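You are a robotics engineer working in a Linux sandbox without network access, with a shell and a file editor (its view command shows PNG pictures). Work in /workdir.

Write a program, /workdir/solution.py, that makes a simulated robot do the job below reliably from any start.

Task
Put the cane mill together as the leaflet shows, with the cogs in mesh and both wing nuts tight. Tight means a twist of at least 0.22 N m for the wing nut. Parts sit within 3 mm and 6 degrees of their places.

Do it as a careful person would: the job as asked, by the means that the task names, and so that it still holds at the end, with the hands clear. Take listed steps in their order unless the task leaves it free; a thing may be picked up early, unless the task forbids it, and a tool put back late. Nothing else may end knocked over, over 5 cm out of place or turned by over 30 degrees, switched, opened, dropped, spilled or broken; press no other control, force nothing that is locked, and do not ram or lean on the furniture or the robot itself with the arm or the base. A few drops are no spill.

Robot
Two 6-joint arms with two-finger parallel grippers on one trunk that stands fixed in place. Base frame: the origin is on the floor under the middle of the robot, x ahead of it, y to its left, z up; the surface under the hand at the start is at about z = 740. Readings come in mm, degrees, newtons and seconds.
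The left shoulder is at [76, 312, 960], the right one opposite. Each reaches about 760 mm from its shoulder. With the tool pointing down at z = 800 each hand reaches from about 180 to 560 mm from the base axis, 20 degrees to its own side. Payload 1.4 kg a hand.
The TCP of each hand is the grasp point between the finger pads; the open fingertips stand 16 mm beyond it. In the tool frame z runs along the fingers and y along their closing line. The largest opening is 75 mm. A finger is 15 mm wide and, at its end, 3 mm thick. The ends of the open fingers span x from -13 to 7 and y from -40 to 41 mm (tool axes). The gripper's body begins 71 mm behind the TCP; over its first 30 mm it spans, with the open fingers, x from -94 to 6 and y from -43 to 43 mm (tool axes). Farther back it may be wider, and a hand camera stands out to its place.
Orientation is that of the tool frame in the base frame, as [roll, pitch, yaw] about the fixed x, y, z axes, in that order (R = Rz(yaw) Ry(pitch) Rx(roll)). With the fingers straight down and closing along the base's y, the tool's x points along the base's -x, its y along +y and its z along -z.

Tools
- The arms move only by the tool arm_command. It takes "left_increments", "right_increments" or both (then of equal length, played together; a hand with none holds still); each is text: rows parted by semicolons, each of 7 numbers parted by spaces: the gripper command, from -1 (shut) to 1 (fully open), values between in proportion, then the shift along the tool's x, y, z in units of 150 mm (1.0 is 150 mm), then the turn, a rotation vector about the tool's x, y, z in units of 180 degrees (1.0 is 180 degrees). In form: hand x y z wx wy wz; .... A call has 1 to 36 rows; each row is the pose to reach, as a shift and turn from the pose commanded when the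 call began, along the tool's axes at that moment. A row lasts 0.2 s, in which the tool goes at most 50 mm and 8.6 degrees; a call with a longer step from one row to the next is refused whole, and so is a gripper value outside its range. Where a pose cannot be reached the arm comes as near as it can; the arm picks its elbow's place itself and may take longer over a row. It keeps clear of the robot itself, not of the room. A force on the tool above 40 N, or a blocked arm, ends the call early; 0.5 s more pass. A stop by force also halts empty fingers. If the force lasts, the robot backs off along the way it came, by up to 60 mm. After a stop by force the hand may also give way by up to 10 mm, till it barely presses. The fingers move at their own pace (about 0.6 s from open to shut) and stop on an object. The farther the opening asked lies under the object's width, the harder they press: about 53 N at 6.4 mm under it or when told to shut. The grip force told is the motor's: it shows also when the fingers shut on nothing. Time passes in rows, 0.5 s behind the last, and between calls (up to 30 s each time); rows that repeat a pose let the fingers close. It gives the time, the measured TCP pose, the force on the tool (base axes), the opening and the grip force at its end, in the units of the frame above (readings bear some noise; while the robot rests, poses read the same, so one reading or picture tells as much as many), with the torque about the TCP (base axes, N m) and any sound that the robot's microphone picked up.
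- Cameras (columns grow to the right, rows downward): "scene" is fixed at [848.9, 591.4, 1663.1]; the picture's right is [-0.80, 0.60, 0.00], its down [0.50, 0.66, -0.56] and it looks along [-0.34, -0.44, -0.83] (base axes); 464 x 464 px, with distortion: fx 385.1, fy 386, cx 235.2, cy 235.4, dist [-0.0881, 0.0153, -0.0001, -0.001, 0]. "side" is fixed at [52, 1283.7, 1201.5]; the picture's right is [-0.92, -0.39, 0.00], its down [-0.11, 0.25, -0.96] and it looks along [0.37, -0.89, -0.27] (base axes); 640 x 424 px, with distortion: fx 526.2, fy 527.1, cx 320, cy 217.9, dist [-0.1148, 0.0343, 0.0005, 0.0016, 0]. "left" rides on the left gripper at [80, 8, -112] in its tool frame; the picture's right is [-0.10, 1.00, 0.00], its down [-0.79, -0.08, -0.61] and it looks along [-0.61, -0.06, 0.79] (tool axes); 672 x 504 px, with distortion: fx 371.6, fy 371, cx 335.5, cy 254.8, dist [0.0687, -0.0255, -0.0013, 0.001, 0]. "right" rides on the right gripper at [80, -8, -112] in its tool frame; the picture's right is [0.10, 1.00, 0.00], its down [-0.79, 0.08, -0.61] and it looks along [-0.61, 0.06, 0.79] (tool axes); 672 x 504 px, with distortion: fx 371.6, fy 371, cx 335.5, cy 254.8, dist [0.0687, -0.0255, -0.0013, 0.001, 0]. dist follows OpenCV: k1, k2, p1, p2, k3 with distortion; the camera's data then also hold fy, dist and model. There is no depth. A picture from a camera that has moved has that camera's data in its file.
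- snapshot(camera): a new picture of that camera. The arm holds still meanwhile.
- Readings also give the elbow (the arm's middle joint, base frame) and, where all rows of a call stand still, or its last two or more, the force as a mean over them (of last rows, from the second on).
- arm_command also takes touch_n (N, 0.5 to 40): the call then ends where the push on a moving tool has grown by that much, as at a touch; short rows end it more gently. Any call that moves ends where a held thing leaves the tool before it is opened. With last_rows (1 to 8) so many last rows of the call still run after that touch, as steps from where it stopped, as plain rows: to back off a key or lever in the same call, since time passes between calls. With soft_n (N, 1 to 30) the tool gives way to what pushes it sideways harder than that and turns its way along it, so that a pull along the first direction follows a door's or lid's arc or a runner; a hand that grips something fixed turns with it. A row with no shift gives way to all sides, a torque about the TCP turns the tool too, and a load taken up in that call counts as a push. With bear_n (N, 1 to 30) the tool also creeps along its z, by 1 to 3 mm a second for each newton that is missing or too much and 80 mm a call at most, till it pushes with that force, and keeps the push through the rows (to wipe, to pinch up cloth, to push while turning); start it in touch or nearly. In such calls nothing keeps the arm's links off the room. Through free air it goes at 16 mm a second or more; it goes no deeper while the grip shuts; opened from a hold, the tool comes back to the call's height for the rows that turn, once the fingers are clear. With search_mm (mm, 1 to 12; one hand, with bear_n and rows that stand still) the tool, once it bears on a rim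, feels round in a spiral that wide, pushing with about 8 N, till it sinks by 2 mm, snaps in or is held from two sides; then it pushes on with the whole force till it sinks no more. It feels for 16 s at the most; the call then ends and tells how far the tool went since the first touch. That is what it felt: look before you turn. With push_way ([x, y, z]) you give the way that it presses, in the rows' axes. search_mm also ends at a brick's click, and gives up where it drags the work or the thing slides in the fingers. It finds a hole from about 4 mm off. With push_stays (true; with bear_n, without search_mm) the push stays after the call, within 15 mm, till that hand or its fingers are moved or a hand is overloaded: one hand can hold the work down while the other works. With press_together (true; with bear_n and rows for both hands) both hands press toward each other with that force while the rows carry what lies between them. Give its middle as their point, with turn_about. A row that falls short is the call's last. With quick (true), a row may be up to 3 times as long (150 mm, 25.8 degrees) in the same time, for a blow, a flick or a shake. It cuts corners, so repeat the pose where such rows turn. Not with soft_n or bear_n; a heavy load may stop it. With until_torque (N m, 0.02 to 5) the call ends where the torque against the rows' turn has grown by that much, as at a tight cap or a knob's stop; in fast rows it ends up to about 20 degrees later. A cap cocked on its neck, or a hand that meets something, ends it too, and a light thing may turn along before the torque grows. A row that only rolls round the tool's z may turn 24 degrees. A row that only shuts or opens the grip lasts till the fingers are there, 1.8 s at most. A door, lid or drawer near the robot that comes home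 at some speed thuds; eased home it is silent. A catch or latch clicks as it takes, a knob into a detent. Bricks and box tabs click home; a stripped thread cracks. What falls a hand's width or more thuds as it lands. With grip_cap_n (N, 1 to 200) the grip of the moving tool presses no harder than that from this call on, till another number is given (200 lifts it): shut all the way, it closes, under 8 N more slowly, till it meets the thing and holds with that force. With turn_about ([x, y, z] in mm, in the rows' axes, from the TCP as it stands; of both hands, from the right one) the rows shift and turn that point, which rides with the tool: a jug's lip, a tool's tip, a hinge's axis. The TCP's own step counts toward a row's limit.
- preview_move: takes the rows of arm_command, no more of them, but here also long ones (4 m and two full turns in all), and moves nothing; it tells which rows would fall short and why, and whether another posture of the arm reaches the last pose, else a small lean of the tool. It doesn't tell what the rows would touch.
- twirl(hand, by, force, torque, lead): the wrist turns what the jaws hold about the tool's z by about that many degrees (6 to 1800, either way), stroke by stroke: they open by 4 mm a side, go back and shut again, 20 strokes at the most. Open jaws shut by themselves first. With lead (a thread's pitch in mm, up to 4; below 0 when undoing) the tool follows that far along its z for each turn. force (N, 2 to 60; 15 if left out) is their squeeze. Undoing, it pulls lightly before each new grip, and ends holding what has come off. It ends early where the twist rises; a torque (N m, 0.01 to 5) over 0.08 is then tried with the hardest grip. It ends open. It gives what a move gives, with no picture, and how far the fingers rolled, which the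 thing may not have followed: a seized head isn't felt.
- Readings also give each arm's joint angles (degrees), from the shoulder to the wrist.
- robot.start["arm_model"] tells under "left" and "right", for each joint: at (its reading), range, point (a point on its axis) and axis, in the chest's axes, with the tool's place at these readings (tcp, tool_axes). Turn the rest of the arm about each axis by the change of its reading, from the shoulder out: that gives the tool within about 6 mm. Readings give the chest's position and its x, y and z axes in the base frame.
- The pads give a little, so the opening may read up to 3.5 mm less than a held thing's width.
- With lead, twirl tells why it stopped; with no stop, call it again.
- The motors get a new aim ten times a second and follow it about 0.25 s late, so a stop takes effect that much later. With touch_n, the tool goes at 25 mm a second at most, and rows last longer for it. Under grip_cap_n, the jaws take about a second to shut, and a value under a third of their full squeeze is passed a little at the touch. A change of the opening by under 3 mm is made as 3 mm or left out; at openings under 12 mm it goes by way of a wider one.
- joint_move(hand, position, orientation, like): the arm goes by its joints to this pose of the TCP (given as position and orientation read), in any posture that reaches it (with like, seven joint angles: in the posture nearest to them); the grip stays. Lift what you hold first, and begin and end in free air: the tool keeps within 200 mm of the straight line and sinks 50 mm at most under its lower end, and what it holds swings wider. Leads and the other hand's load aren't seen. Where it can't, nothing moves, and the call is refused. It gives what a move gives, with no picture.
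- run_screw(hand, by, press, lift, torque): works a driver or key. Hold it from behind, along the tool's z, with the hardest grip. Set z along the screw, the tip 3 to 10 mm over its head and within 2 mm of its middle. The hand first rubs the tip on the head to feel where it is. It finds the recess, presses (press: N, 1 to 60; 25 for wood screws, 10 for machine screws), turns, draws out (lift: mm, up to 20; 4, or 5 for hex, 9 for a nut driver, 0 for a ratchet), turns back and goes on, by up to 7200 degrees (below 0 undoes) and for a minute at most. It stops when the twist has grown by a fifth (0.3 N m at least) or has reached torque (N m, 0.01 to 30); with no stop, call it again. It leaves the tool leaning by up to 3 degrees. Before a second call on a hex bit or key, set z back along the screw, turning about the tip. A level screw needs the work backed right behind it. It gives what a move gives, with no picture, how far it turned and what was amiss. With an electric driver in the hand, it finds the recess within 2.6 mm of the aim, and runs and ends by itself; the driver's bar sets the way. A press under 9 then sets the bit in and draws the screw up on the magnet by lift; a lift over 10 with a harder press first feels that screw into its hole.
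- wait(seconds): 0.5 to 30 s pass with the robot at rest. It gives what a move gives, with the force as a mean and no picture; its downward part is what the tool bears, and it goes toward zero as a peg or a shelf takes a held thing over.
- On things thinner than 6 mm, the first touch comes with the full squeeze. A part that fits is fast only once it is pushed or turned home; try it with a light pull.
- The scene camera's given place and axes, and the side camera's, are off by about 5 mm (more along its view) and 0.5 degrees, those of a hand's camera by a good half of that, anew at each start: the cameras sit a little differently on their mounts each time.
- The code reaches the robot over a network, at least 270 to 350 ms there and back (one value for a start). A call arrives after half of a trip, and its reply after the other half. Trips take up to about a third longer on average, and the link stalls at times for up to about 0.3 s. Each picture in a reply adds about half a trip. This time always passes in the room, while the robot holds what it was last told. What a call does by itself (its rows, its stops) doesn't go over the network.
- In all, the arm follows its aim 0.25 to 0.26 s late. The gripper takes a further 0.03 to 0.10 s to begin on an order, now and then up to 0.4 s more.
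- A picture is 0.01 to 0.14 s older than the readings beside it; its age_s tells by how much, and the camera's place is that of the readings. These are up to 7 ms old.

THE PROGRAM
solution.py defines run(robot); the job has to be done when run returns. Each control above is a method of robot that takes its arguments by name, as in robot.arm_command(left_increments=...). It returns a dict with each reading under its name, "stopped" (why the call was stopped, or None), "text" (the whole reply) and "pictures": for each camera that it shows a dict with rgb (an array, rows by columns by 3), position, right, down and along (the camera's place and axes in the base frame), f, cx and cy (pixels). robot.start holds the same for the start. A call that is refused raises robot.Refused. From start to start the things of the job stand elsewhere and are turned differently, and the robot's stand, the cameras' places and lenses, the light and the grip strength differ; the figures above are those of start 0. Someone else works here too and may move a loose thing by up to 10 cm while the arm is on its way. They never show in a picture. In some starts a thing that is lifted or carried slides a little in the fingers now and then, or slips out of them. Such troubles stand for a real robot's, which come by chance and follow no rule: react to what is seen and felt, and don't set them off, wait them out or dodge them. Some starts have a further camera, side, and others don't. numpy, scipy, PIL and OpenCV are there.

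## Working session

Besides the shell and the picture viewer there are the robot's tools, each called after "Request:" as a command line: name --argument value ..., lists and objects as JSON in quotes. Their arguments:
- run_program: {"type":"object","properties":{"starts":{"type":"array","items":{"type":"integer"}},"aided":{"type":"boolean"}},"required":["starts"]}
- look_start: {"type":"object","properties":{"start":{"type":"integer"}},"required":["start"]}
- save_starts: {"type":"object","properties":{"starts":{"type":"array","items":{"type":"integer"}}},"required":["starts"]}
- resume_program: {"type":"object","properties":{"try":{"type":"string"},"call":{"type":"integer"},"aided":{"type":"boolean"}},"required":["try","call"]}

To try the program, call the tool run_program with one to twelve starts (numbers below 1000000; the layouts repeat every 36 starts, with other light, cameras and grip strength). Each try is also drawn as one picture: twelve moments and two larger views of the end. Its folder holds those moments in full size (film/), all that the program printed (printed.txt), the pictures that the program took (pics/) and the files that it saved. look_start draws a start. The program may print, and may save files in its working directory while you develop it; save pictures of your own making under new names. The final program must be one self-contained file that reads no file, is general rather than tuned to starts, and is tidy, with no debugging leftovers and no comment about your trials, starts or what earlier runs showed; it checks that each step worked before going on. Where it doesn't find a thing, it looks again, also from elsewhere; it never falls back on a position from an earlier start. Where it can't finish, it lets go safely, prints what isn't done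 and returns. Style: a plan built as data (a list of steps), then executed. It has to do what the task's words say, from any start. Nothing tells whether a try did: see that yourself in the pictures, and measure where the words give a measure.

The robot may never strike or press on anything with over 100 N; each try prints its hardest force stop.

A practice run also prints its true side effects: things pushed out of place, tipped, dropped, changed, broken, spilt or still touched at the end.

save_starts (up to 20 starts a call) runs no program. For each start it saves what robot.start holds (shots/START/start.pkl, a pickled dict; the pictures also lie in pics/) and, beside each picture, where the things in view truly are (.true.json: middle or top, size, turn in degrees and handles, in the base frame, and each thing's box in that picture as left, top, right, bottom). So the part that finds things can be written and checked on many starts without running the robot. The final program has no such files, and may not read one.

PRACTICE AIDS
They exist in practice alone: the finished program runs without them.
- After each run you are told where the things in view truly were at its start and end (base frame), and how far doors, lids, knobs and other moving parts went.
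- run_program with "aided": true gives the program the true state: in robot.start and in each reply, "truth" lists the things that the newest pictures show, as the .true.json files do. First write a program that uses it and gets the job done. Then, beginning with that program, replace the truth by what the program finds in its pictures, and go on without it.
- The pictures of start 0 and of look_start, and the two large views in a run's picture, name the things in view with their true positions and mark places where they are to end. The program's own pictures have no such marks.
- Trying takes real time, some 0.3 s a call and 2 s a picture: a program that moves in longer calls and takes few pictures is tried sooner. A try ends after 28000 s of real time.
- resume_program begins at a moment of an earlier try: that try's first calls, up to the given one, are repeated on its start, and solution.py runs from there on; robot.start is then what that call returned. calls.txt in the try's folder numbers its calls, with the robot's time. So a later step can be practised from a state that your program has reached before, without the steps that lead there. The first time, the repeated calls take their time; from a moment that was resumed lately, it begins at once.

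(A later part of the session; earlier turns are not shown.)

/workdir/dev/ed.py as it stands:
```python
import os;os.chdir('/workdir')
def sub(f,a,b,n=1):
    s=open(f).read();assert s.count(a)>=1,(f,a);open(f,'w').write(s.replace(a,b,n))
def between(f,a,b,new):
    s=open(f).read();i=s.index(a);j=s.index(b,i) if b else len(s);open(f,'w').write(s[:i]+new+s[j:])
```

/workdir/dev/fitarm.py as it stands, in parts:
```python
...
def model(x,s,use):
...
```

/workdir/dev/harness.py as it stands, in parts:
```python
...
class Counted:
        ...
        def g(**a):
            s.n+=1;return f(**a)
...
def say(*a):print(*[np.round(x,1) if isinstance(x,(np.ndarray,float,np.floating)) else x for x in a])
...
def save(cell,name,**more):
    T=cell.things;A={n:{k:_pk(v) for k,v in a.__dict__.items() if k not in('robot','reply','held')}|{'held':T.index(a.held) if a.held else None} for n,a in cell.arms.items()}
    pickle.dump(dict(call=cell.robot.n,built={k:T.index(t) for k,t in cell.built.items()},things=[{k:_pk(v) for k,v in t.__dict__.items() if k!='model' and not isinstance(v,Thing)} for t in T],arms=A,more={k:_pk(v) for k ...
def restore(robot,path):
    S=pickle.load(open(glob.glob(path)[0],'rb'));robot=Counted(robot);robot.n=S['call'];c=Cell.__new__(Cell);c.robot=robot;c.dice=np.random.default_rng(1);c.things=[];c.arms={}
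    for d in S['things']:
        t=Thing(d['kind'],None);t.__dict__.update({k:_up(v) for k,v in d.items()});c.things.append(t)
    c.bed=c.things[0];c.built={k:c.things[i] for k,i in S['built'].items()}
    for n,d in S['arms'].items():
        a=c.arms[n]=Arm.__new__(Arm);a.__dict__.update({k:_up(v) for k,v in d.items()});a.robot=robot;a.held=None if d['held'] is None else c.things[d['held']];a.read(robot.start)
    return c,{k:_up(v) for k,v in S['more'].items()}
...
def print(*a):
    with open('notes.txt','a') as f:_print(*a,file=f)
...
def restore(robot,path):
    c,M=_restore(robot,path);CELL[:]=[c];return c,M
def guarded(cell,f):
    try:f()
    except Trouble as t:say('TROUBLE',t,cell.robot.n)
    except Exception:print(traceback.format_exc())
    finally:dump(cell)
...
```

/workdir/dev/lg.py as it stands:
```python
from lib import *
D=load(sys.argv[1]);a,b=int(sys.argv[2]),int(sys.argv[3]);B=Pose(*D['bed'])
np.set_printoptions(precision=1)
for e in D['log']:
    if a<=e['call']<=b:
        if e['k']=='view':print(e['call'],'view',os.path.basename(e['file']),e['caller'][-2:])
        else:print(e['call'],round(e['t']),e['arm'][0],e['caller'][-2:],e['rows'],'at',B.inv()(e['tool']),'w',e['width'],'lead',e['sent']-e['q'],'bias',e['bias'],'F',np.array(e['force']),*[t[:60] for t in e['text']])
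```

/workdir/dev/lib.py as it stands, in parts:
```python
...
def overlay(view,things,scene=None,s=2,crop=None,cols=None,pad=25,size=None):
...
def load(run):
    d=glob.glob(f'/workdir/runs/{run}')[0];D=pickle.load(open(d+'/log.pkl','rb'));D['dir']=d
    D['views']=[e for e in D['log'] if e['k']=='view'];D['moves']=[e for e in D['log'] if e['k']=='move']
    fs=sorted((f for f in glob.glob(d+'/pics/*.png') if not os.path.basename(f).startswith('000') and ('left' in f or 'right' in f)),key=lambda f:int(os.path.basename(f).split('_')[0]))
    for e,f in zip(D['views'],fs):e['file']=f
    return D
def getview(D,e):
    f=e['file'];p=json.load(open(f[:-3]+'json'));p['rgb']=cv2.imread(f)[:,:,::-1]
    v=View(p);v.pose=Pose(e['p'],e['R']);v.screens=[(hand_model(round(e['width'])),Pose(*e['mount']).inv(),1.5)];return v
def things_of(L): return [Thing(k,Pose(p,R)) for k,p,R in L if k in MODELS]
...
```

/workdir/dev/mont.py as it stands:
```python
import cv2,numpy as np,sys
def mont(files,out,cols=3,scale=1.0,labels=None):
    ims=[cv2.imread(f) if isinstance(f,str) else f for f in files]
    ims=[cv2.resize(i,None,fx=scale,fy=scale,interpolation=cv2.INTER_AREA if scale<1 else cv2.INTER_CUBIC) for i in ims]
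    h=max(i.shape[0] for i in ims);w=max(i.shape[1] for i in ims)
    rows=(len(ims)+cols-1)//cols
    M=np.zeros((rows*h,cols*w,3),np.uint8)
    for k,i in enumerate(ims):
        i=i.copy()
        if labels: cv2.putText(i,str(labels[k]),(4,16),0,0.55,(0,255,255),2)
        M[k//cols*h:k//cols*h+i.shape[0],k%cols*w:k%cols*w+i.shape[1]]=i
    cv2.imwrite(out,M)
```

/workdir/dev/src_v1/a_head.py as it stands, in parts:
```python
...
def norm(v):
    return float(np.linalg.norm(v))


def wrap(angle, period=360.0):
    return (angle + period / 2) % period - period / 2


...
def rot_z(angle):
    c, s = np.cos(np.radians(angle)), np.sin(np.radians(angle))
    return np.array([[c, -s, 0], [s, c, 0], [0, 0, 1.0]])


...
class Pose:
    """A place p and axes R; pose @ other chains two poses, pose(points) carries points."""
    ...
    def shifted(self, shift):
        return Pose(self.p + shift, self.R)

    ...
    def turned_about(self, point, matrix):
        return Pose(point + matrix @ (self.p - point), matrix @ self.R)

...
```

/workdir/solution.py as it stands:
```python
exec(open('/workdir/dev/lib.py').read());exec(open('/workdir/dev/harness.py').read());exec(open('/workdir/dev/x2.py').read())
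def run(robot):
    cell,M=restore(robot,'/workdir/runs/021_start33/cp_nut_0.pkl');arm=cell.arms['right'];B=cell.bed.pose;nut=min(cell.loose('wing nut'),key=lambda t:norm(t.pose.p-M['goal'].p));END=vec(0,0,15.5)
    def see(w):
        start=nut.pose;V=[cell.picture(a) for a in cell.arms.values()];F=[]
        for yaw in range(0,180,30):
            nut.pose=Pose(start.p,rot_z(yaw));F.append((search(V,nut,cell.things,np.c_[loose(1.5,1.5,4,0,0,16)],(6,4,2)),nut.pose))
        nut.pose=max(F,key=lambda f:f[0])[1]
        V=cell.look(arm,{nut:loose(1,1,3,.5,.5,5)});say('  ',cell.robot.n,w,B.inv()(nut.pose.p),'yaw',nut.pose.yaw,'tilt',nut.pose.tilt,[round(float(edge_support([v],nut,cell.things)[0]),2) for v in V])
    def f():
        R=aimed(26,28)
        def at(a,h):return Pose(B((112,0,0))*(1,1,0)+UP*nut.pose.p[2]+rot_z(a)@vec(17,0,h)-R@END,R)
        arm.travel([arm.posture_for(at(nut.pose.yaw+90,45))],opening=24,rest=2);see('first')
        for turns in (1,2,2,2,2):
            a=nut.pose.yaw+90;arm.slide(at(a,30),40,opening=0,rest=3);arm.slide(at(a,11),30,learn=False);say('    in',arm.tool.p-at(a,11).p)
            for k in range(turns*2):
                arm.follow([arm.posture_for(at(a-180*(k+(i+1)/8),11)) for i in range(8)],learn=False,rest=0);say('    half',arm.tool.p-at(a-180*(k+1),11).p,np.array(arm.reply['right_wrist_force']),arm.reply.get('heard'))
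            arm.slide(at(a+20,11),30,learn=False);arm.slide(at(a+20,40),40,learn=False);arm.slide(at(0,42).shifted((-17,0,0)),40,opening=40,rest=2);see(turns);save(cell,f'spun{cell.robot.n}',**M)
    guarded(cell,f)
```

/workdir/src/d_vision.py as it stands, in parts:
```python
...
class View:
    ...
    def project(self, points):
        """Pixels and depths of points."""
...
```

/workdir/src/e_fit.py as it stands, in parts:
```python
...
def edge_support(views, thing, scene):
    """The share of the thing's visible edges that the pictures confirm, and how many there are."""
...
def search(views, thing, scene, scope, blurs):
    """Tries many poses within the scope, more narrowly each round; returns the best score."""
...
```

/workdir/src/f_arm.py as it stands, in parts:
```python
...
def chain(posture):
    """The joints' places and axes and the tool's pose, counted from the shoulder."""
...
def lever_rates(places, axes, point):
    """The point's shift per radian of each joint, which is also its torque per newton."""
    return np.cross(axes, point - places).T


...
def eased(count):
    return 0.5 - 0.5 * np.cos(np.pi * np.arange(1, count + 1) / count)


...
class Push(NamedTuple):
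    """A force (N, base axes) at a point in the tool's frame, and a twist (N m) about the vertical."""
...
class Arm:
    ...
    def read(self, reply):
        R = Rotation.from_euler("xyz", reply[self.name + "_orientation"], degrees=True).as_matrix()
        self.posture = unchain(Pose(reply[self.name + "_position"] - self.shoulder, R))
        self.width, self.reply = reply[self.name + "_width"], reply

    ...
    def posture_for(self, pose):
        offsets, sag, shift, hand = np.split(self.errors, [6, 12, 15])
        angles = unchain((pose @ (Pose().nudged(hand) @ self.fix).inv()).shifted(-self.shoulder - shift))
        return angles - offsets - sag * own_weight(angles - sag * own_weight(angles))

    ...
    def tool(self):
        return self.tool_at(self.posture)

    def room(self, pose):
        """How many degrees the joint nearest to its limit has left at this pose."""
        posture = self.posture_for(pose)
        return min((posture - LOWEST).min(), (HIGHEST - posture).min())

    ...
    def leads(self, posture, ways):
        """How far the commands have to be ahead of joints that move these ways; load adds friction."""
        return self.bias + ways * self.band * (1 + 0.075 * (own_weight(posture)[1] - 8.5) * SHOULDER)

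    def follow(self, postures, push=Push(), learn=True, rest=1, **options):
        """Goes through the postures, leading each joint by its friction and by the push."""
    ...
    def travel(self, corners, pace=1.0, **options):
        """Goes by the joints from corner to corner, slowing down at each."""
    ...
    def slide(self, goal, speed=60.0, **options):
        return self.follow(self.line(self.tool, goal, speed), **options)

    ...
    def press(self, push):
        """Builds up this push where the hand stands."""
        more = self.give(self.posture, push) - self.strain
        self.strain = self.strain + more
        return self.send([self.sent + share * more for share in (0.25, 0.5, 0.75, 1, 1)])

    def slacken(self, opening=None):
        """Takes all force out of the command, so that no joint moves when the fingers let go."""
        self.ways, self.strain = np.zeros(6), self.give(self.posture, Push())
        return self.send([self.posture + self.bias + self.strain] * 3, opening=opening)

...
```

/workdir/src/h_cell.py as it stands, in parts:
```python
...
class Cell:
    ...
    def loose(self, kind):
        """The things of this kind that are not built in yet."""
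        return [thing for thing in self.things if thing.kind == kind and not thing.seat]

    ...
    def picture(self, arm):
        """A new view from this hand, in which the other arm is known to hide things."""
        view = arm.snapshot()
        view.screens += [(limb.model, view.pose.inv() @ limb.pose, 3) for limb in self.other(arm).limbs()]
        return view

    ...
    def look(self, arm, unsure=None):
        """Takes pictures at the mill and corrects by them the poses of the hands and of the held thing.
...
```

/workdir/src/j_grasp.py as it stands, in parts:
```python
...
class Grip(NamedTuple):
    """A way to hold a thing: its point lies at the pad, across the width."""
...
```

View /workdir/dev/m0.png

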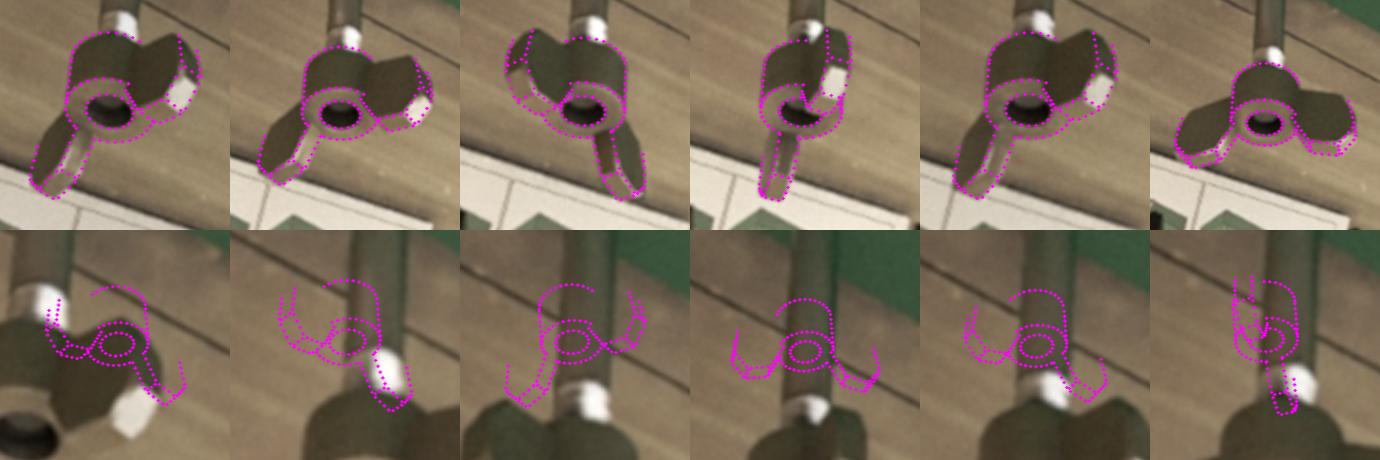

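```bash
cd /workdir/dev; python - <<'E'
from ed import *
sub('dev/lib.py',"for e,f in zip(D['views'],fs):e['file']=f","for e,f in zip(D['views'][::-1],fs[::-1]):e['file']=f")
E
python - <<'E'
from lib import *
D=load('022_start33')
ims=[]
for c in (71,82,95,108,121,134):
    e=[e for e in D['views'] if e['call']==c][0];v=getview(D,e);T=[t for t in things_of(e['things']) if t.kind=='wing nut'];print(e['file'],e['arm'])
    ims.append(overlay(v,T,crop='auto',size=230,pad=14))
    a=v.project(T[0].pose(T[0].model.corners))[0];c0=(a.min(0)+a.max(0))/2;r=(a.max(0)-a.min(0)).max()/2+14
    ims.append(overlay(v,[],crop=(c0[0]-r,c0[1]-r,c0[0]+r,c0[1]+r),size=230))
cv2.imwrite('m0.png',np.vstack([np.hstack(ims[0::2]),np.hstack(ims[1::2])]))
E
cat ../start0/pics/000_scene.json | head -c 600; ls ../start0/pics ../pics; cat ../shots/0/pics/000_scene.true.json | head -c 1500
```

```text
/workdir/runs/022_start33/pics/092_left.png left
/workdir/runs/022_start33/pics/105_left.png left
/workdir/runs/022_start33/pics/120_left.png left
/workdir/runs/022_start33/pics/135_left.png left
/workdir/runs/022_start33/pics/149_left.png left
/workdir/runs/022_start33/pics/164_left.png left
{"position": [848.9, 591.4, 1663.1], "right": [-0.7982, 0.6024, 0.0], "down": [0.5003, 0.663, -0.5568], "along": [-0.3354, -0.4445, -0.8306], "f": 385.1, "cx": 235.2, "cy": 235.4, "fy": 386.0, "dist": [-0.0881, 0.0153, -0.0001, -0.001, 0], "model": "radial", "age_s": 0.046}../pics:

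../start0/pics:
000_left.json
000_left.png
000_right.json
000_right.png
000_scene.json
000_scene.png
000_side.json
000_side.png
{"time_s": 0.0, "things": [{"name": "brass bush", "centre": [424.0, 310.0, 749.0], "size": [28.0, 28.0, 19.0], "yaw": -95.0, "tilt": 0, "foot_top_z": [740.0, 759.0], "box": [296, 272, 307, 283]}, {"name": "brass bush", "centre": [503.0, 356.0, 749.0], "size": [28.0, 28.0, 19.0], "yaw": -66.0, "tilt": 0, "foot_top_z": [740.0, 759.0], "box": [285, 302, 297, 314]}, {"name": "brass bush", "centre": [593.0, 312.0, 749.0], "size": [28.0, 28.0, 19.0], "yaw": -102.0, "tilt": 0, "foot_top_z": [740.0, 759.0], "box": [246, 310, 258, 321]}, {"name": "brass bush", "centre": [428.0, 407.0, 749.0], "size": [28.0, 28.0, 19.0], "yaw": -54.0, "tilt": 0, "foot_top_z": [740.0, 759.0], "box": [321, 300, 332, 312]}, {"name": "brass bush", "centre": [561.0, 418.0, 749.0], "size": [28.0, 28.0, 19.0], "yaw": -53.0, "tilt": 0, "foot_top_z": [740.0, 759.0], "box": [284, 334, 296, 347]}, {"name": "brass bush", "centre": [724.0, 419.0, 749.0], "size": [28.0, 28.0, 19.0], "yaw": -62.0, "tilt": 0, "foot_top_z": [740.0, 759.0], "box": [230, 376, 242, 390]}, {"name": "long drive roller", "centre": [486.0, 237.0, 819.0], "size": [58.0, 58.0, 147.0], "yaw": -94.0, "tilt": 0, "foot_top_z": [746.0, 893.0], "box": [256, 242, 280, 277]}, {"name": "side roller", "centre": [398.0, 244.0, 803.0], "size": [58.0, 58.0, 114.0], "yaw": -94.0, "tilt": 0, "foot_top_z": [746.0, 860.0], "box": [284, 231, 307, 261]}, {"name": "side roller", "centre": [574.0, 230.0, 803.0], "size": [58.0, 58.0, 114.0], "yaw": -94.0, "tilt": 0,
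```

View /workdir/dev/m0.png

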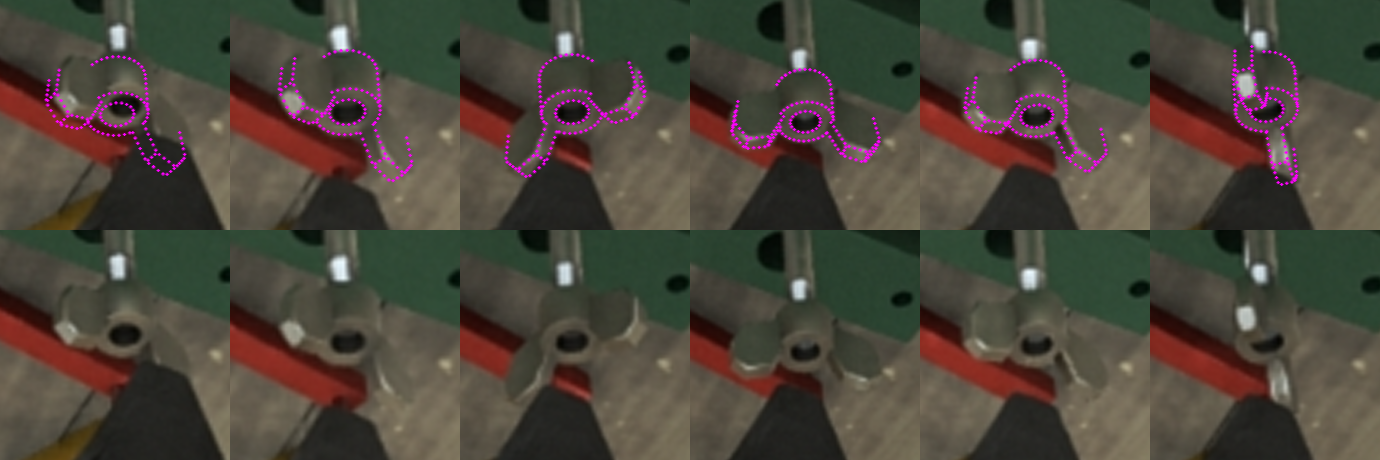

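```bash
cd /workdir/dev; cat fake.py t7.py t6.py; cat > t8.py <<'E'
from lib import *
exec(open('harness.py').read());exec(open('x2.py').read());print=_print
import fake
for run in ('021_start33','021_start30','021_start4'):
    S=pickle.load(open(f'/workdir/shots/{run.split("start")[1]}/start.pkl','rb'))
    class R: start=S;Refused=Exception
    cell,M=restore(R,f'/workdir/runs/{run}/cp_survey.pkl');B=cell.bed.pose;g=GRIPS['wing nut'][0]
    for n,x in (('right',112),('left',-112)):
        arm=cell.arms[n];print(run,n,B((x,0,0)))
        for pitch in (10,15,20,25,30,35,40):
            print(pitch,' '.join(f'{min(arm.room(Pose(B((x,0,z)),rot_z(h))@g.tool(0,pitch)) for z in (100,110)):3.0f}' for h in range(-110,121,10)))
        print('  ',' '.join(f'{h:3d}' for h in range(-110,121,10)))
E
python t8.py
```

```text
"""a kinematic stand-in for the robot, for dry runs"""
from lib import *
class Fake:
    class Refused(Exception):pass
    def __init__(s,n):
        s.start=pickle.load(open(f'/workdir/shots/{n}/start.pkl','rb'));s.r=dict(s.start);s.rows=0;s.calls=0
        s.cmd={h:Pose(s.r[h+'_position'],Rotation.from_euler('xyz',s.r[h+'_orientation'],degrees=True).as_matrix()) for h in('left','right')}
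    def arm_command(s,**a):
        for h in s.cmd:
            if h+'_increments' in a:
                rows=np.array([r.split() for r in a[h+'_increments'].split(';')],float);s.rows+=len(rows);s.calls+=1
                P=[Pose(r[1:4]*150,turn(r[4:]*180)) for r in rows]
                for x,y in zip([Pose()]+P,P):
                    d=y.minus(x);assert norm(d[:3])<50 and norm(d[3:])<8.6
                s.cmd[h]=s.cmd[h]@P[-1];s.r[h+'_position']=list(s.cmd[h].p);s.r[h+'_orientation']=Rotation.from_matrix(s.cmd[h].R).as_euler('xyz',degrees=True);s.r[h+'_width']=(rows[-1,0]+1)*37.5
        s.r.update(stopped=None,text='');return dict(s.r)
    def snapshot(s,camera): return s.start
from fake import *
exec(open('/workdir/dev/harness.py').read());exec(open('/workdir/dev/x2.py').read());print=_print
c,M=restore(Fake(30),'../runs/021_start30/cp_left_post.pkl');L,R=c.arms.values()
b=c.loose('beam')[0];print([(t.kind,t.pose.p.round()) for t in c.things if t.pose.p[1]<0])
def table(t,arm,grip,hd,place,pitches,rise):
    o=[]
    for p in pitches:
        tool=grip.tool(hd,p);W=place@tool;room=min(arm.room(W.shifted(UP*h)) for h in(0,rise))
        g=[(c.clearances(arm,[arm.posture_for(W)],[x],gape(grip.width,8),tips=False)[0],x.kind) for x in c.besides(t)]
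        o.append('p%d r%.0f %.0f %s'%(p,room,*min(g)))
    print(grip.point,hd,' | '.join(o))
for x in(-40,-55,-70,-85):table(b,R,Grip((x,0,11),44,TIP),0,b.pose,(35,40,45,50),50)
for x in(40,55,70,85):table(b,R,Grip((x,0,11),44,TIP),180,c.bed.pose@STEP['beam'].place,(35,40,45,50),74)
from fake import *
os.chdir('/tmp')
exec(open('/workdir/dev/harness.py').read());exec(open('/workdir/dev/x2.py').read());print=_print
c=Cell(Counted(Fake(4)));c.bed=Thing('bed',upright(520,40,774,-90));c.things=[c.bed]+truth(4)+[Thing('wing nut',upright(330,-300-60*k,740,50*k)) for k in (0,1)];L,R=c.arms.values()
for a in (L,R):c.go(a,Pose((370,400*a.side,970),aimed(0,5)))
import lib;lib.pin_down=lambda *a:1;lib.fit=lambda *a:0;lib.find_slide=lambda *a:0;lib.note=note
_g=Arm.grip
def grip(s,o,**k):_g(s,W[0] if o==0 else o)
Arm.grip=grip;W=[0];_t=take
def take(c,h):W[0]=h.grip.width;_t(c,h)
if sys.argv[1]=='nut':nut_test(c)
else:
    for i in map(int,sys.argv[1:]):do(c,PLAN[i].name)
021_start33 right [519.34 -78.65 774.  ]
10 -21 -19 -19 -19 -19 -19 -19 -19 -19 -19 -19 -19 -19 -19 -19 -19 -19 -19 -19 -19 -19 -19 -19 -19
15 -24 -22 -20 -19 -19 -19 -19 -12  -4   1   4   6   8   8   8   8   6   4   1  -4 -12 -19 -19 -19
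20 -27 -25 -22 -19 -19 -19 -10   3  10  15  19  22  23  24  24  23  22  19  15  10   3  -9 -19 -19
25 -31 -28 -25 -21 -19 -19  -1  10  18  25  29  33  35  36  36  35  33  30  25  19  11  -0 -19 -19
30 -34 -31 -28 -23 -19 -19   3  15  24  32  38  42  44  46  46  45  42  39  33  25  16   4 -19 -19
35 -37 -34 -31 -26 -20 -19   5  19  30  39  46  50  53  54  54  53  51  47  40  31  20   7 -19 -20
40 -41 -38 -34 -29 -23 -19   7  23  36  46  53  58  61  62  62  61  58  54  47  37  24   9 -19 -22
   -110 -100 -90 -80 -70 -60 -50 -40 -30 -20 -10   0  10  20  30  40  50  60  70  80  90 100 110 120
021_start33 left [521.96 145.33 774.  ]
10  -5  -3  -1   0   2   3   5   5   6   6   6   6   5   4   3   2   0  -2  -4  -5  -7  -9 -15 -25
15  -6  -2   3   7  10  13  15  17  18  19  18  18  16  14  11   8   5   1  -4  -8 -13 -19 -26 -28
20  -8  -0   6  12  17  21  24  27  28  29  29  27  25  22  18  14   9   2  -4 -12 -24 -27 -29 -31
25 -10   0   9  16  23  28  32  36  38  38  38  36  34  30  25  19  12   4  -5 -18 -26 -29 -32 -34
30 -12   1  11  21  29  35  40  44  47  48  47  45  42  37  31  24  15   5  -7 -24 -28 -32 -35 -38
35 -16   1  14  25  34  42  48  53  55  57  56  54  50  45  37  28  18   6  -9 -26 -31 -35 -39 -41
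40 -24   1  16  29  40  49  56  61  64  66  65  63  58  52  44  33  21   6 -11 -28 -34 -38 -42 -45
   -110 -100 -90 -80 -70 -60 -50 -40 -30 -20 -10   0  10  20  30  40  50  60  70  80  90 100 110 120
021_start30 right [516.76 -66.95 774.  ]
10 -26 -20 -19 -19 -19 -19 -19 -19 -19 -19 -19 -19 -19 -19 -19 -19 -19 -19 -19 -19 -19 -19 -19 -19
15 -28 -23 -21 -19 -19 -19 -19 -19 -10  -4  -0   2   4   5   4   4   2  -1  -5 -14 -19 -19 -19 -19
20 -30 -26 -23 -20 -19 -19 -19  -2   7  12  16  19  21  22  22  21  19  16  12   7  -1 -19 -19 -19
25 -32 -29 -26 -22 -19 -19  -8   7  16  23  27  31  33  34  34  33  31  28  23  17   9  -4 -19 -19
30 -35 -32 -29 -25 -20 -19  -2  12  22  30  36  40  43  44  44  43  41  37  32  24  15   3 -19 -19
35 -39 -36 -32 -27 -22 -19   1  16  28  37  44  48  51  53  53  52  49  45  39  31  20   6 -19 -20
40 -42 -39 -35 -30 -24 -19   3  20  33  44  51  56  59  61  61  60  57  53  47  37  24   9 -19 -22
   -110 -100 -90 -80 -70 -60 -50 -40 -30 -20 -10   0  10  20  30  40  50  60  70  80  90 100 110 120
021_start30 left [515.7  157.05 774.  ]
10  -0   2   3   5   7   8   9  10  11  11  11  11  10   9   8   7   5   4   2  -0  -2  -4 -15 -25
15  -1   3   7  10  13  16  19  20  22  22  22  21  20  18  16  13   9   6   2  -2  -6 -10 -17 -27
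20  -3   3   9  15  19  24  27  29  31  32  32  31  29  26  22  18  13   8   2  -5 -12 -21 -28 -30
25  -5   4  12  19  25  31  35  38  40  41  41  40  37  33  29  23  16   9   1  -8 -21 -28 -31 -33
30  -8   4  14  23  31  37  43  46  49  50  50  48  45  41  35  28  20  10  -0 -12 -26 -30 -34 -36
35 -11   4  16  26  36  44  50  55  58  59  59  57  53  48  41  32  22  11  -2 -18 -29 -33 -37 -40
40 -15   3  17  30  41  49  55  62  65  64  64  65  61  55  47  37  25  12  -4 -26 -32 -37 -41 -43
   -110 -100 -90 -80 -70 -60 -50 -40 -30 -20 -10   0  10  20  30  40  50  60  70  80  90 100 110 120
021_start4 right [511.4  -65.76 774.  ]
10 -23 -20 -19 -19 -19 -19 -19 -19 -19 -19 -19 -19 -19 -19 -19 -19 -19 -19 -19 -19 -19 -19 -19 -19
15 -25 -23 -21 -19 -19 -19 -19 -16  -5   0   4   6   8   9   9   8   7   5   3  -1  -7 -19 -19 -19
20 -28 -26 -23 -20 -19 -19 -17   1   9  14  18  21  23  24  24  24  22  20  17  12   6  -4 -19 -19
25 -31 -29 -26 -22 -19 -19  -5   8  17  23  29  32  34  36  36  35  33  31  26  20  13   3 -19 -19
30 -35 -32 -29 -25 -20 -19  -0  13  22  31  37  41  44  45  46  45  43  40  34  27  18   7 -19 -19
35 -38 -35 -32 -27 -22 -19   2  16  28  37  45  49  52  54  54  53  51  47  41  33  22  10 -14 -19
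40 -42 -39 -35 -30 -24 -19   3  20  33  44  52  57  60  62  62  61  59  55  49  39  27  12 -13 -21
   -110 -100 -90 -80 -70 -60 -50 -40 -30 -20 -10   0  10  20  30  40  50  60  70  80  90 100 110 120
021_start4 left [506.81 158.19 774.  ]
10   5   7   9  10  12  13  14  15  16  16  16  16  15  14  13  12  10   8   7   5   2  -8 -18 -28
15   4   8  11  15  18  21  23  25  26  26  26  25  24  22  20  17  14  10   6   3  -1 -10 -20 -30
20   3   8  14  19  24  28  31  33  35  36  35  34  32  30  26  22  17  12   6   0  -6 -13 -23 -32
25   1   9  16  23  29  34  39  42  44  45  44  43  40  37  32  27  20  13   5  -3 -12 -26 -29 -34
30  -1   9  18  27  34  41  46  50  52  53  53  51  48  44  38  31  23  14   4  -6 -20 -29 -32 -37
35  -4   8  20  30  40  47  54  58  61  62  62  60  56  51  44  36  26  15   3 -11 -27 -32 -35 -39
40  -8   8  21  34  45  54  60  65  63  62  62  63  62  55  50  40  28  15   1 -16 -30 -35 -39 -42
   -110 -100 -90 -80 -70 -60 -50 -40 -30 -20 -10   0  10  20  30  40  50  60  70  80  90 100 110 120
```

```bash
cd /workdir/dev; for s in 33 4; do tail -25 ../runs/021_start$s/notes.txt | cut -c1-220; done; python lg.py 021_start33 55 90 | cut -c1-330; python - <<'E'
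from lib import *
D=load('021_start33')
for e in D['moves'][-14:]:print(e['call'],e['q'],e['sent'],e['text'])
S=pickle.load(open('/workdir/shots/33/start.pkl','rb'))
for j in S['arm_model']['right']['joints'] if 'joints' in S['arm_model']['right'] else S['arm_model']['right']:print(j)
E
```

```text
                    ~~~~~~~~^^^^^^
  File "<string>", line 28, in nut_test
  File "/workdir/src/f_arm.py", line 255, in slacken
    return self.send([self.posture + self.bias + self.strain] * 3, opening=opening)
           ~~~~~~~~~^^^^^^^^^^^^^^^^^^^^^^^^^^^^^^^^^^^^^^^^^^^^^^^^^^^^^^^^^^^^^^^
  File "<string>", line 6, in send
  File "/workdir/src/f_arm.py", line 147, in send
    self.get_in_step("is now the measured one" in reply["text"])
    ~~~~~~~~~~~~~~~~^^^^^^^^^^^^^^^^^^^^^^^^^^^^^^^^^^^^^^^^^^^^
  File "/workdir/src/f_arm.py", line 160, in get_in_step
    self.read(self.robot.joint_move(
              ~~~~~~~~~~~~~~~~~~~~~^
        hand=self.name, position=list(pose.p), like=self.reply[self.name + "_joint angles"],
        ^^^^^^^^^^^^^^^^^^^^^^^^^^^^^^^^^^^^^^^^^^^^^^^^^^^^^^^^^^^^^^^^^^^^^^^^^^^^^^^^^^^^
        orientation=list(Rotation.from_matrix(pose.R).as_euler("xyz", degrees=True))))
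        ^^^^^^^^^^^^^^^^^^^^^^^^^^^^^^^^^^^^^^^^^^^^^^^^^^^^^^^^^^^^^^^^^^^^^^^^^^^^^
  File "<string>", line 26, in g
    return self._answer()
           ~~~~~~~~~~~~^^
Refused: it found no way there; nothing moved

real 272 cpu 37 MB 328
strainer cost 4.5 lean [ 3.2  2.8 -9.1] (0, 0, 18)
    47 129 took 42.8 [-1.2  0.3 -1.8] [ 0.5 -0.1 -0.3]
    51 143 staged [ 1.6  0.3 25.3] [ 2.2  1.5 -0.2] F [-3.4 -3.4  0.5]
    54 147 looked [ 0.5 -0.7 18.8] [-1.9 -1.4 -0.2] F [-3.3 -4.4 -0.9]
    57 157 aimed 0.5 3.0 [-3.6  4.4 27.9] [-1.1 -0.3 -0.2] F [-2.5 -2.2 -0.5]
    58 160 sunk [1.1 0.2 6.7] [-2.6 -1.9 -0.4] F [-2.2 -3.1  0. ]
    59 162 pressed [ 2.4 -0.1  1.3] [-2.8 -2.4 -0.4] F [-1.4  0.2  6.9]
    63 166 left [-0.2 -0.3 -1.1 -0.3  0.4 -0. ] 0.8 115.4 0.5 63.6
left_lower_bush cost 3.6 lean [ 1.6 -0.6 -9.8] (0, 0, 17)
    72 190 took 26.4 [ 0.4 -0.2 -1.5] [1.2 0.3 1.2]
    79 212 staged [ -0.7 -22.3  45.2] [ 0.5 -0.   0. ] F [-4.8  0.9 -1.9]
    83 218 looked [-0.5 -1.3 21.2] [ 0.1 -0.   0.1] F [-0.2 -0.5 -1.8]
    85 226 aimed 0.1 2.0 [ 1.4  3.1 21. ] [ 1.1 -0.1 -0. ] F [-1.2  1.4 -1. ]
    86 228 sunk [ 0.7 -1.3  7.8] [-0.2  0.4 -0.1] F [0.1 0.3 0.4]
    87 230 pressed [-0.7 -1.9 -0.9] [-0.5  0.5  0. ] F [-0.5  0.9  5.2]
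    91 233 left [-0.3  0.3  0.8  0.6  0.2 -0. ] 0.6 70.8 0.4 53.0
middle_lower_bush cost 4.3 lean [ 2.3 -1.2 -9.7] (0, 0, 17)
    103 264 took 26.7 [-0.1  0.  -2.1] [1.3 0.4 0.7]
    108 282 staged [-2.9 -1.9 30.6] [-0.  -0.3  0.9] F [-4.2  2.   0.3]
    111 286 looked [-1.8 -0.5 20.4] [-0.5  0.2  0.2] F [-3.9  2.6 -0.5]
    112 290 aimed 0.7 3.0 [ 0.7  1.9 19.1] [-0.1 -0.5  0.2] F [-2.2  1.8 -1.2]
    113 293 sunk [-1.  -0.1  7.6] [-1.1 -0.   0.2] F [-2.1  1.2 -0.3]
    114 295 pressed [-1.3 -0.6  1. ] [-1.2  0.1  0.2] F [ 0.9 -1.   5.2]
    118 298 left [-0.5  0.2  1.1  0.4  0.3  0. ] 0.5 71.4 0.5 68.4
real 450 cpu 54 MB 327
55 151 r ['nut_test', 'aim'] 9 at [117.4   0.8 137.5] w 15.8 lead [ 0.1 -0.3  0.2 -0.3 -0.1 -0. ] bias [ 0.  -0.3  0.1 -0.3 -0.  -0. ] F [-0.3 -0.1 -0.6]
56 154 r ['nut_test', 'aim'] 9 at [116.8   1.  137.8] w 15.8 lead [ 0.1 -0.3  0.2 -0.3 -0.1  0. ] bias [ 0.  -0.3  0.1 -0.3 -0.  -0. ] F [1.8 0.5 0.5]
57 156 r ['nut_test', 'sink'] 4 at [116.8   0.6 133.2] w 15.8 lead [ 0.   1.2  0.3 -0.4 -0.  -0. ] bias [ 0.  -0.3  0.1 -0.3 -0.  -0. ] F [-0.6 -0.1  0.5]
58 158 r ['nut_test', 'press'] 5 at [117.2   0.1 131.6] w 15.8 lead [-0.   2.7  0.7  0.8  1.1 -0. ] bias [ 0.  -0.3  0.1 -0.3 -0.  -0. ] F [-3.2 -1.1  4.2]
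59 view 077_right.png ['look', 'picture']
60 view 078_left.png ['look', 'picture']
61 163 r ['orbit', 'follow'] 10 at [114.8  -4.6 130.1] w 15.8 lead [ 0.3 -0.3  1.3  1.1  1.   0.9] bias [ 0.  -0.3  0.1 -0.3 -0.  -0. ] F [4.3 1.4 2.1]
62 167 r ['orbit', 'follow'] 10 at [111.1  -6.  128.6] w 15.8 lead [0.4 2.4 0.3 1.9 0.3 1. ] bias [ 0.  -0.3  0.1 -0.3 -0.  -0. ] F [-2.  -1.3  3. ]
63 168 r ['nut_test', 'slacken'] 3 at [112.7  -6.3 126.9] w 31.8 lead [ 0.2 -0.4  0.1 -0.5  0.  -0.1] bias [ 0.  -0.3  0.1 -0.3 -0.  -0. ] F [1.2 0.8 0.7]
64 171 r ['slide', 'follow'] 7 at [112.9  -7.5 152.2] w 31.8 lead [ 0.1 -1.6 -1.3  0.8 -0.  -0.1] bias [ 0.  -0.3  0.1 -0.3 -0.  -0. ] F [ 0.1 -0.2 -1.3]
65 view 084_right.png ['look', 'picture']
66 view 085_left.png ['look', 'picture']
67 174 r ['orbit', 'follow'] 4 at [112.3  -6.7 147.6] w 31.8 lead [ 0.3  1.  -0.7  0.5  0.9  0.7] bias [ 0.  -0.3  0.1 -0.3 -0.  -0. ] F [-2.7 -1.6 -0.8]
68 175 r ['slide', 'follow'] 4 at [110.3  -4.6 136.7] w 31.8 lead [ 0.3 -2.   1.  -0.9  0.7  0.6] bias [ 0.  -0.3  0.1 -0.3 -0.  -0. ] F [3.2 1.6 0.4]
69 view 088_right.png ['look', 'picture']
70 view 090_left.png ['look', 'picture']
71 179 r ['close_on', 'sink'] 5 at [111.6  -4.3 131.8] w 31.8 lead [ 0.1  1.5 -0.1 -0.2  0.   0. ] bias [ 0.  -0.3  0.1 -0.3 -0.  -0. ] F [-2.  -1.1  0.4]
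72 181 r ['close_on', 'sink'] 4 at [111.6  -4.6 130.3] w 31.8 lead [ 0.   1.3  0.3 -0.5 -0.  -0. ] bias [ 0.  -0.3  0.1 -0.3 -0.  -0. ] F [-1.1 -0.9  0.6]
73 182 r ['close_on', 'sink'] 3 at [112.3  -4.5 128.9] w 31.8 lead [ 0.1  1.4 -0.1 -0.1  0.1  0. ] bias [ 0.  -0.3  0.1 -0.3 -0.  -0. ] F [-1.5 -0.8  0. ]
74 184 r ['nut_test', 'grip'] 3 at [110.7  -9.1 132.1] w 3.8 lead [0. 0. 0. 0. 0. 0.] bias [ 0.  -0.3  0.1 -0.3 -0.  -0. ] F [-2.5 -1.3  1.3] stops so far: 1, the hardest at 40 N stopped in row 3 (right hand): the force on the tool passed 
76 188 r ['orbit', 'follow'] 10 at [104.2  -5.6 131.6] w 3.8 lead [ 0.   0.5  2.2 -2.3 -0.2 -0.6] bias [ 0.  -0.3  0.1 -0.3 -0.  -0. ] F [2.3 1.2 7.7] stops so far: 1, the hardest at 40 N
78 190 r ['orbit', 'follow'] 10 at [104.2  -5.6 131.8] w 3.9 lead [ 0.1  1.   0.  -1.9 -0.1 -0.3] bias [ 0.  -0.3  0.1 -0.3 -0.  -0. ] F [1.6 1.1 6.9] stops so far: 1, the hardest at 40 N
57 [ 20.29  48.57  52.15  64.65 -30.82 -64.05] [ 20.3   49.79  52.41  64.27 -30.85 -64.05] []
58 [ 20.33  48.54  52.52  64.44 -30.65 -64.  ] [ 20.3   51.2   53.25  65.27 -29.6  -64.04] []
61 [ 24.48  35.54  77.33  36.44  -8.94 -11.77] [ 24.75  35.21  78.61  37.58  -7.98 -10.85] []
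62 [29.72 40.15 69.17 46.57 16.98 37.44] [30.08 42.53 69.44 48.46 17.29 38.43] []
63 [29.55 40.3  69.21 46.74 16.93 37.5 ] [29.74 39.88 69.32 46.26 16.95 37.41] []
64 [29.63 39.9  64.05 52.63 17.   37.5 ] [29.74 38.35 62.74 53.47 16.95 37.41] []
67 [29.69 40.03 64.09 52.7  17.16 38.06] [30.02 41.05 63.36 53.18 18.07 38.76] []
68 [30.12 39.87 67.2  48.78 18.28 38.1 ] [30.43 37.9  68.19 47.92 18.97 38.73] []
71 [30.05 40.3  67.41 48.65 18.23 38.03] [30.14 41.77 67.34 48.47 18.24 38.07] []
72 [30.06 40.55 67.29 48.79 18.23 38.05] [30.07 41.86 67.56 48.33 18.2  38.  ] []
73 [29.96 40.58 67.52 48.59 18.13 37.97] [30.09 41.96 67.44 48.48 18.2  38.02] []
74 [30.39 40.33 67.07 49.98 18.15 38.05] [30.39 40.33 67.07 49.98 18.15 38.05] ['stops so far: 1, the hardest at 40 N', 'stopped in row 3 (right hand): the force on the tool passed its limit at 40 N (the readings are from after the stop); the commanded pose is now the measured one']
76 [31.99 60.31 29.8  85.28 26.2  83.65] [32.04 60.84 32.   83.   25.97 83.06] ['stops so far: 1, the hardest at 40 N']
78 [32.13 59.21 31.96 84.93 26.66 89.9 ] [32.19 60.26 32.   83.   26.59 89.58] ['stops so far: 1, the hardest at 40 N']
at
range
point
axis
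slides
tcp
tool_axes
```

```bash
cd /workdir/dev; python - <<'E'
from ed import *
open('solution.py','w').write('''exec(open('/workdir/dev/lib.py').read());exec(open('/workdir/dev/harness.py').read());exec(open('/workdir/dev/x2.py').read())
def run(robot):
    cell,M=restore(robot,'/workdir/runs/021_start33/cp_nut_0.pkl');arm=cell.arms['right'];B=cell.bed.pose;nut=min(cell.loose('wing nut'),key=lambda t:norm(t.pose.p-M['goal'].p))
    grip=Grip((0,0,11.5),16.4,TIP);axis=B((112,0,100));PITCH=22;H=75
    def at(h,dz=0):return Pose(axis+UP*dz,rot_z(h))@grip.tool(0,PITCH)
    def heading():return wrap(arm.tool.yaw+180)
    def orbit(a,b,n,dz=0):return [arm.posture_for(at(a+(b-a)*s,dz)) for s in (0.5*eased(n)+0.5*np.arange(1,n+1)/n)]
    def see(wide=False):
        start=nut.pose
        if wide:
            V=[cell.picture(a) for a in cell.arms.values()];F=[]
            for yaw in range(0,180,30):
                nut.pose=Pose(start.p,rot_z(yaw));F.append((search(V,nut,cell.things,np.c_[loose(1.5,1.5,4,0,0,16)],(6,4,2)),nut.pose))
            nut.pose=max(F,key=lambda f:f[0])[1]
        y=nut.pose.yaw;V=cell.look(arm,{nut:loose(.5,.5,2,.2,.2,8)});say('  ',cell.robot.n,'see',B.inv()(nut.pose.p),'dyaw',wrap(nut.pose.yaw-y),[round(float(edge_support([v],nut,cell.things)[0]),2) for v in V],'hand',B.inv()(arm.tool(TIP)))
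    def twist():
        places,axes,tool=chain(arm.posture);T=(arm.sent-arm.posture-arm.leads(arm.posture,arm.ways))*STIFFNESS
        J=np.c_[lever_rates(places,axes,tool(TIP)).T/1000,axes];return np.linalg.solve(J,T)
    def f():
        arm.travel([arm.posture_for(at(heading(),35))],opening=62,rest=2);see(True)
        h=H-90+(nut.pose.yaw-(H-90)-20)%90+20
        arm.follow(orbit(heading(),h,12,35));arm.slide(at(h,3),30,rest=2);slow=0
        for k in range(40):
            arm.grip(0,grip_cap_n=15);w=arm.width;h0=heading()
            r=arm.follow(orbit(h0,H-90,13),learn=False,until_torque=0.3);W=twist();h1=heading();nut.pose=nut.pose.turned_about(axis,rot_z(h1-h0)).shifted(UP*(h1-h0)/360*1.25)
            say(k,cell.robot.n,round(arm.reply['t']),'w',w,arm.width,'h',h0,h1,'F',W[:3],'M',W[3:]*100,'read',np.array(arm.reply['right_moment'])*100,'tip',B.inv()(arm.tool(TIP)),r and r[:100],arm.reply.get('heard'))
            if r or h1>H-90+8:break
            h=H+wrap(nut.pose.yaw-H,90);arm.slacken(62);arm.follow(orbit(h1,h,12),learn=False,rest=2)
            if k%4==0:see()
        save(cell,'seated',**M)
        for tw in (.3,.45,.6,.9):
            h0=heading();arm.press(Push(twist=-tw));W=twist();say('press',tw,arm.width,h0,heading(),'F',W[:3],'M',W[3:]*100,'read',np.array(arm.reply['right_moment'])*100,arm.reply.get('heard'))
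        arm.slacken(62);see();save(cell,'tight',**M)
    guarded(cell,f)
''')
E
```

```text
(no output)
```

Request:
resume_program --try "021_start33" --call 66

```text
start 33: the program ran to its end; ended at 541 s after 116 calls; force stops 0; side effects: none; picture: runs/023_start33/film.png
truly, at the start (base frame, mm): brass bush middle [381.0, 360.0, 749.0], turned -115.0 degrees; brass bush middle [478.0, 365.0, 749.0], turned -66.0 degrees; brass bush middle [629.0, 372.0, 749.0], turned -102.0 degrees; brass bush middle [351.0, 434.0, 749.0], turned -58.0 degrees; brass bush middle [436.0, 442.0, 749.0], turned -121.0 degrees; brass bush middle [679.0, 414.0, 749.0], turned -90.0 degrees; long drive roller middle [485.0, 250.0, 819.0], turned -106.0 degrees; side roller middle [400.0, 274.0, 803.0], turned -106.0 degrees; side roller middle [570.0, 226.0, 803.0], turned -106.0 degrees; mill post middle [516.0, 527.0, 781.0], turned -119.0 degrees; mill post middle [509.0, 435.0, 781.0], turned -80.0 degrees; green top beam middle [513.0, -162.0, 749.0], turned -3.0 degrees; cane guide middle [618.0, -322.0, 771.0], turned -116.0 degrees; juice strainer middle [533.0, -335.0, 752.0], turned -121.0 degrees; red crank middle [558.0, -237.0, 761.0], turned -15.0 degrees; crank grip middle [474.0, -313.0, 763.0], turned -95.0 degrees
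truly, at the end (base frame, mm): brass bush middle [381.0, 360.0, 749.0], turned -115.0 degrees; brass bush middle [478.0, 365.0, 749.0], turned -66.0 degrees; brass bush middle [629.0, 372.0, 749.0], turned -102.0 degrees; brass bush middle [351.0, 434.0, 749.0], turned -58.0 degrees; brass bush middle [436.0, 442.0, 749.0], turned -121.0 degrees; brass bush middle [679.0, 414.0, 749.0], turned -90.0 degrees; long drive roller middle [485.0, 250.0, 819.0], turned -106.0 degrees; side roller middle [400.0, 274.0, 803.0], turned -106.0 degrees; side roller middle [570.0, 226.0, 803.0], turned -106.0 degrees; mill post middle [516.0, 527.0, 781.0], turned -119.0 degrees; mill post middle [509.0, 435.0, 781.0], turned -80.0 degrees; green top beam middle [513.0, -162.0, 749.0], turned -3.0 degrees; cane guide middle [618.0, -322.0, 771.0], turned -116.0 degrees; juice strainer middle [533.0, -335.0, 752.0], turned -121.0 degrees; red crank middle [558.0, -237.0, 761.0], turned -15.0 degrees; crank grip middle [474.0, -313.0, 763.0], turned -95.0 degrees
```

```bash
cd /workdir; cut -c1-250 runs/023_start33/notes.txt
```

```text
   71 see [112.9  -1.3 110. ] dyaw 1.0 [0.57, 0.35] hand [111.1  -0.2 148.6]
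0 75 192 w 43.5 43.5 h 76.4 -14.4 F [10.3  5.9  4.5] M [-147.5  298.   -49.7] read [-16.   5.  11.] tip [111.2   0.3 109.8] None None
   79 see [110.8  -0.4 108.8] dyaw -0.3 [0.27, 0.63] hand [112.7  -0.1 112. ]
1 81 209 w 16.5 16.4 h 75.6 -14.6 F [8.7 4.9 2.9] M [-121.7  239.7  -32.6] read [-6.  0. 11.] tip [111.6  -0.6 112.4] None None
2 85 223 w 43.5 43.5 h 75.0 -14.2 F [18.7 10.4  6.7] M [-253.1  524.3  -71.1] read [-17.   7.   6.] tip [111.7  -0.4 112.4] None None
3 89 239 w 16.2 16.2 h 75.9 -14.5 F [7.4 4.1 2.8] M [-99.6 211.5 -31. ] read [-6.  4. 10.] tip [111.6   0.6 112. ] None None
4 93 253 w 43.5 43.5 h 75.6 -14.1 F [5.1 2.6 2. ] M [-58.3 149.8 -27.3] read [-18.   4.   6.] tip [112.    0.6 111.5] None None
   97 see [111.2  -0.3 107.1] dyaw 1.8 [0.32, 0.5] hand [112.5  -1.1 111.2]
5 99 270 w 16.2 16.2 h 75.5 -14.6 F [14.   8.1  5.2] M [-202.3  390.4  -52.9] read [-5.  4.  6.] tip [111.6  -0.7 111.6] None None
6 103 285 w 43.5 43.5 h 77.3 -14.3 F [10.1  5.6  3.8] M [-136.9  284.5  -43.7] read [-13.   4.   7.] tip [111.6  -0.2 111.6] None None
7 107 301 w 16.2 16.2 h 75.8 -14.6 F [12.6  7.4  4.9] M [-184.8  354.6  -49.7] read [-6.  2.  8.] tip [111.6  -0.3 111. ] None None
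8 111 315 w 43.5 43.5 h 75.5 -14.3 F [5.1 2.6 1.9] M [-60.3 147.3 -25. ] read [-15.   9.   9.] tip [111.7  -0.1 111.6] None None
   115 see [111.6  -0.2 104.7] dyaw 1.0 [0.63, 0.41] hand [112.3   0.3 111.1]
9 117 332 w 16.2 16.2 h 75.7 -14.5 F [12.8  7.6  4.8] M [-188.8  360.1  -53.3] read [-3.  4.  7.] tip [111.8  -0.1 111.5] None None
10 121 346 w 43.5 43.5 h 76.6 -13.9 F [4.3 2.5 1.8] M [-57.6 127.2 -30.2] read [-23.   7.   9.] tip [111.9  -0.1 111.1] None None
11 125 362 w 16.2 16.2 h 75.8 -14.5 F [14.1  8.3  5.4] M [-204.7  400.1  -56.8] read [-4.  1.  6.] tip [111.8   0.5 111.5] None None
12 129 376 w 43.5 43.5 h 75.3 -14.1 F [6.8 3.6 2.4] M [-83.5 194.2 -32.5] read [-17.  10.   8.] tip [111.8  -0.2 112.1] None None
   133 see [111.7  -0.2 103.4] dyaw 1.8 [0.61, 0.47] hand [112.2  -1.  110.6]
13 135 393 w 16.2 16.2 h 75.9 -14.6 F [14.7  8.4  5.5] M [-208.5  415.9  -56.8] read [-4.  1.  4.] tip [111.7   0.2 111.7] None None
14 139 407 w 43.5 43.5 h 77.3 -14.3 F [8.3 4.9 3.3] M [-118.9  237.1  -40.2] read [-14.   9.   6.] tip [111.9   0.1 111.1] None None
15 143 423 w 16.2 16.2 h 75.8 -14.4 F [10.2  5.9  3.9] M [-147.   287.5  -43.9] read [-2.  2. 10.] tip [111.7  -0.5 111.4] None None
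16 147 437 w 43.5 43.5 h 75.6 -14.1 F [4.5 2.4 2. ] M [-54.3 132.1 -26.6] read [-15.   9.  10.] tip [111.8  -0.2 110.6] None None
   151 see [111.9  -0.1 102.1] dyaw 2.1 [0.55, 0.41] hand [112.2  -0.3 111.1]
17 153 454 w 16.4 16.2 h 75.9 -14.5 F [10.   6.1  4. ] M [-154.5  279.9  -42.3] read [2. 2. 4.] tip [111.6  -0.8 110.6] None None
18 157 468 w 43.5 43.5 h 77.4 -14.4 F [8.5 4.7 3.3] M [-115.7  240.5  -35.8] read [-15.   9.   8.] tip [111.6  -0.2 111.3] None None
19 161 484 w 16.4 15.3 h 75.7 -14.4 F [7.7 4.5 3.2] M [-113.4  218.7  -35.3] read [-5. -1.  5.] tip [111.7  -0.3 110.6] None None
20 165 498 w 41.9 41.3 h 75.4 -14.5 F [15.3  8.8  5.8] M [-218.7  428.2  -58.3] read [0. 0. 8.] tip [111.8  -0.4 111.2] None None
   169 see [112.   -0.3 101. ] dyaw 2.0 [0.35, 0.32] hand [112.6   0.2 111.4]
21 171 516 w 15.3 15.3 h 75.8 -14.4 F [8.3 4.8 3. ] M [-120.1  233.2  -37.9] read [-4.  7.  9.] tip [111.4  -0.2 111.9] None None
      stopped stopped in row 16 (right hand): the held thing left the tool; the commanded pose is now th []
22 175 530 w 41.9 15.3 h 77.4 -2.1 F [3.9 2.  1.1] M [-52.4 108.7  -7.8] read [ 0.  2. -4.] tip [111.5   0.9 112.5] stopped in row 16 (right hand): the held thing left the tool; the commanded pose is now the measured None
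press 0.3 15.3 -2.1 -2.7 F [5.5 3.3 1.8] M [-82.8 153.5 -35.1] read [ 2. -2.  8.] None
press 0.4 15.3 -2.7 -3.6 F [4.3 2.1 1.2] M [-56.5 114.5 -30.2] read [-2. -1.  8.] None
press 0.6 15.3 -3.6 -4.7 F [4.  1.7 1.1] M [-49.4 105.8 -26.1] read [-5. -1. 11.] None
press 0.9 15.3 -4.7 -6.3 F [5.3 2.2 1.3] M [-64.3 133.6 -33.2] read [-9. -1.  5.] None
   182 see [112.1   0.1 100.7] dyaw -1.6 [0.26, 0.34] hand [112.7   1.8 111.4]
real 475 cpu 5 MB 178
```

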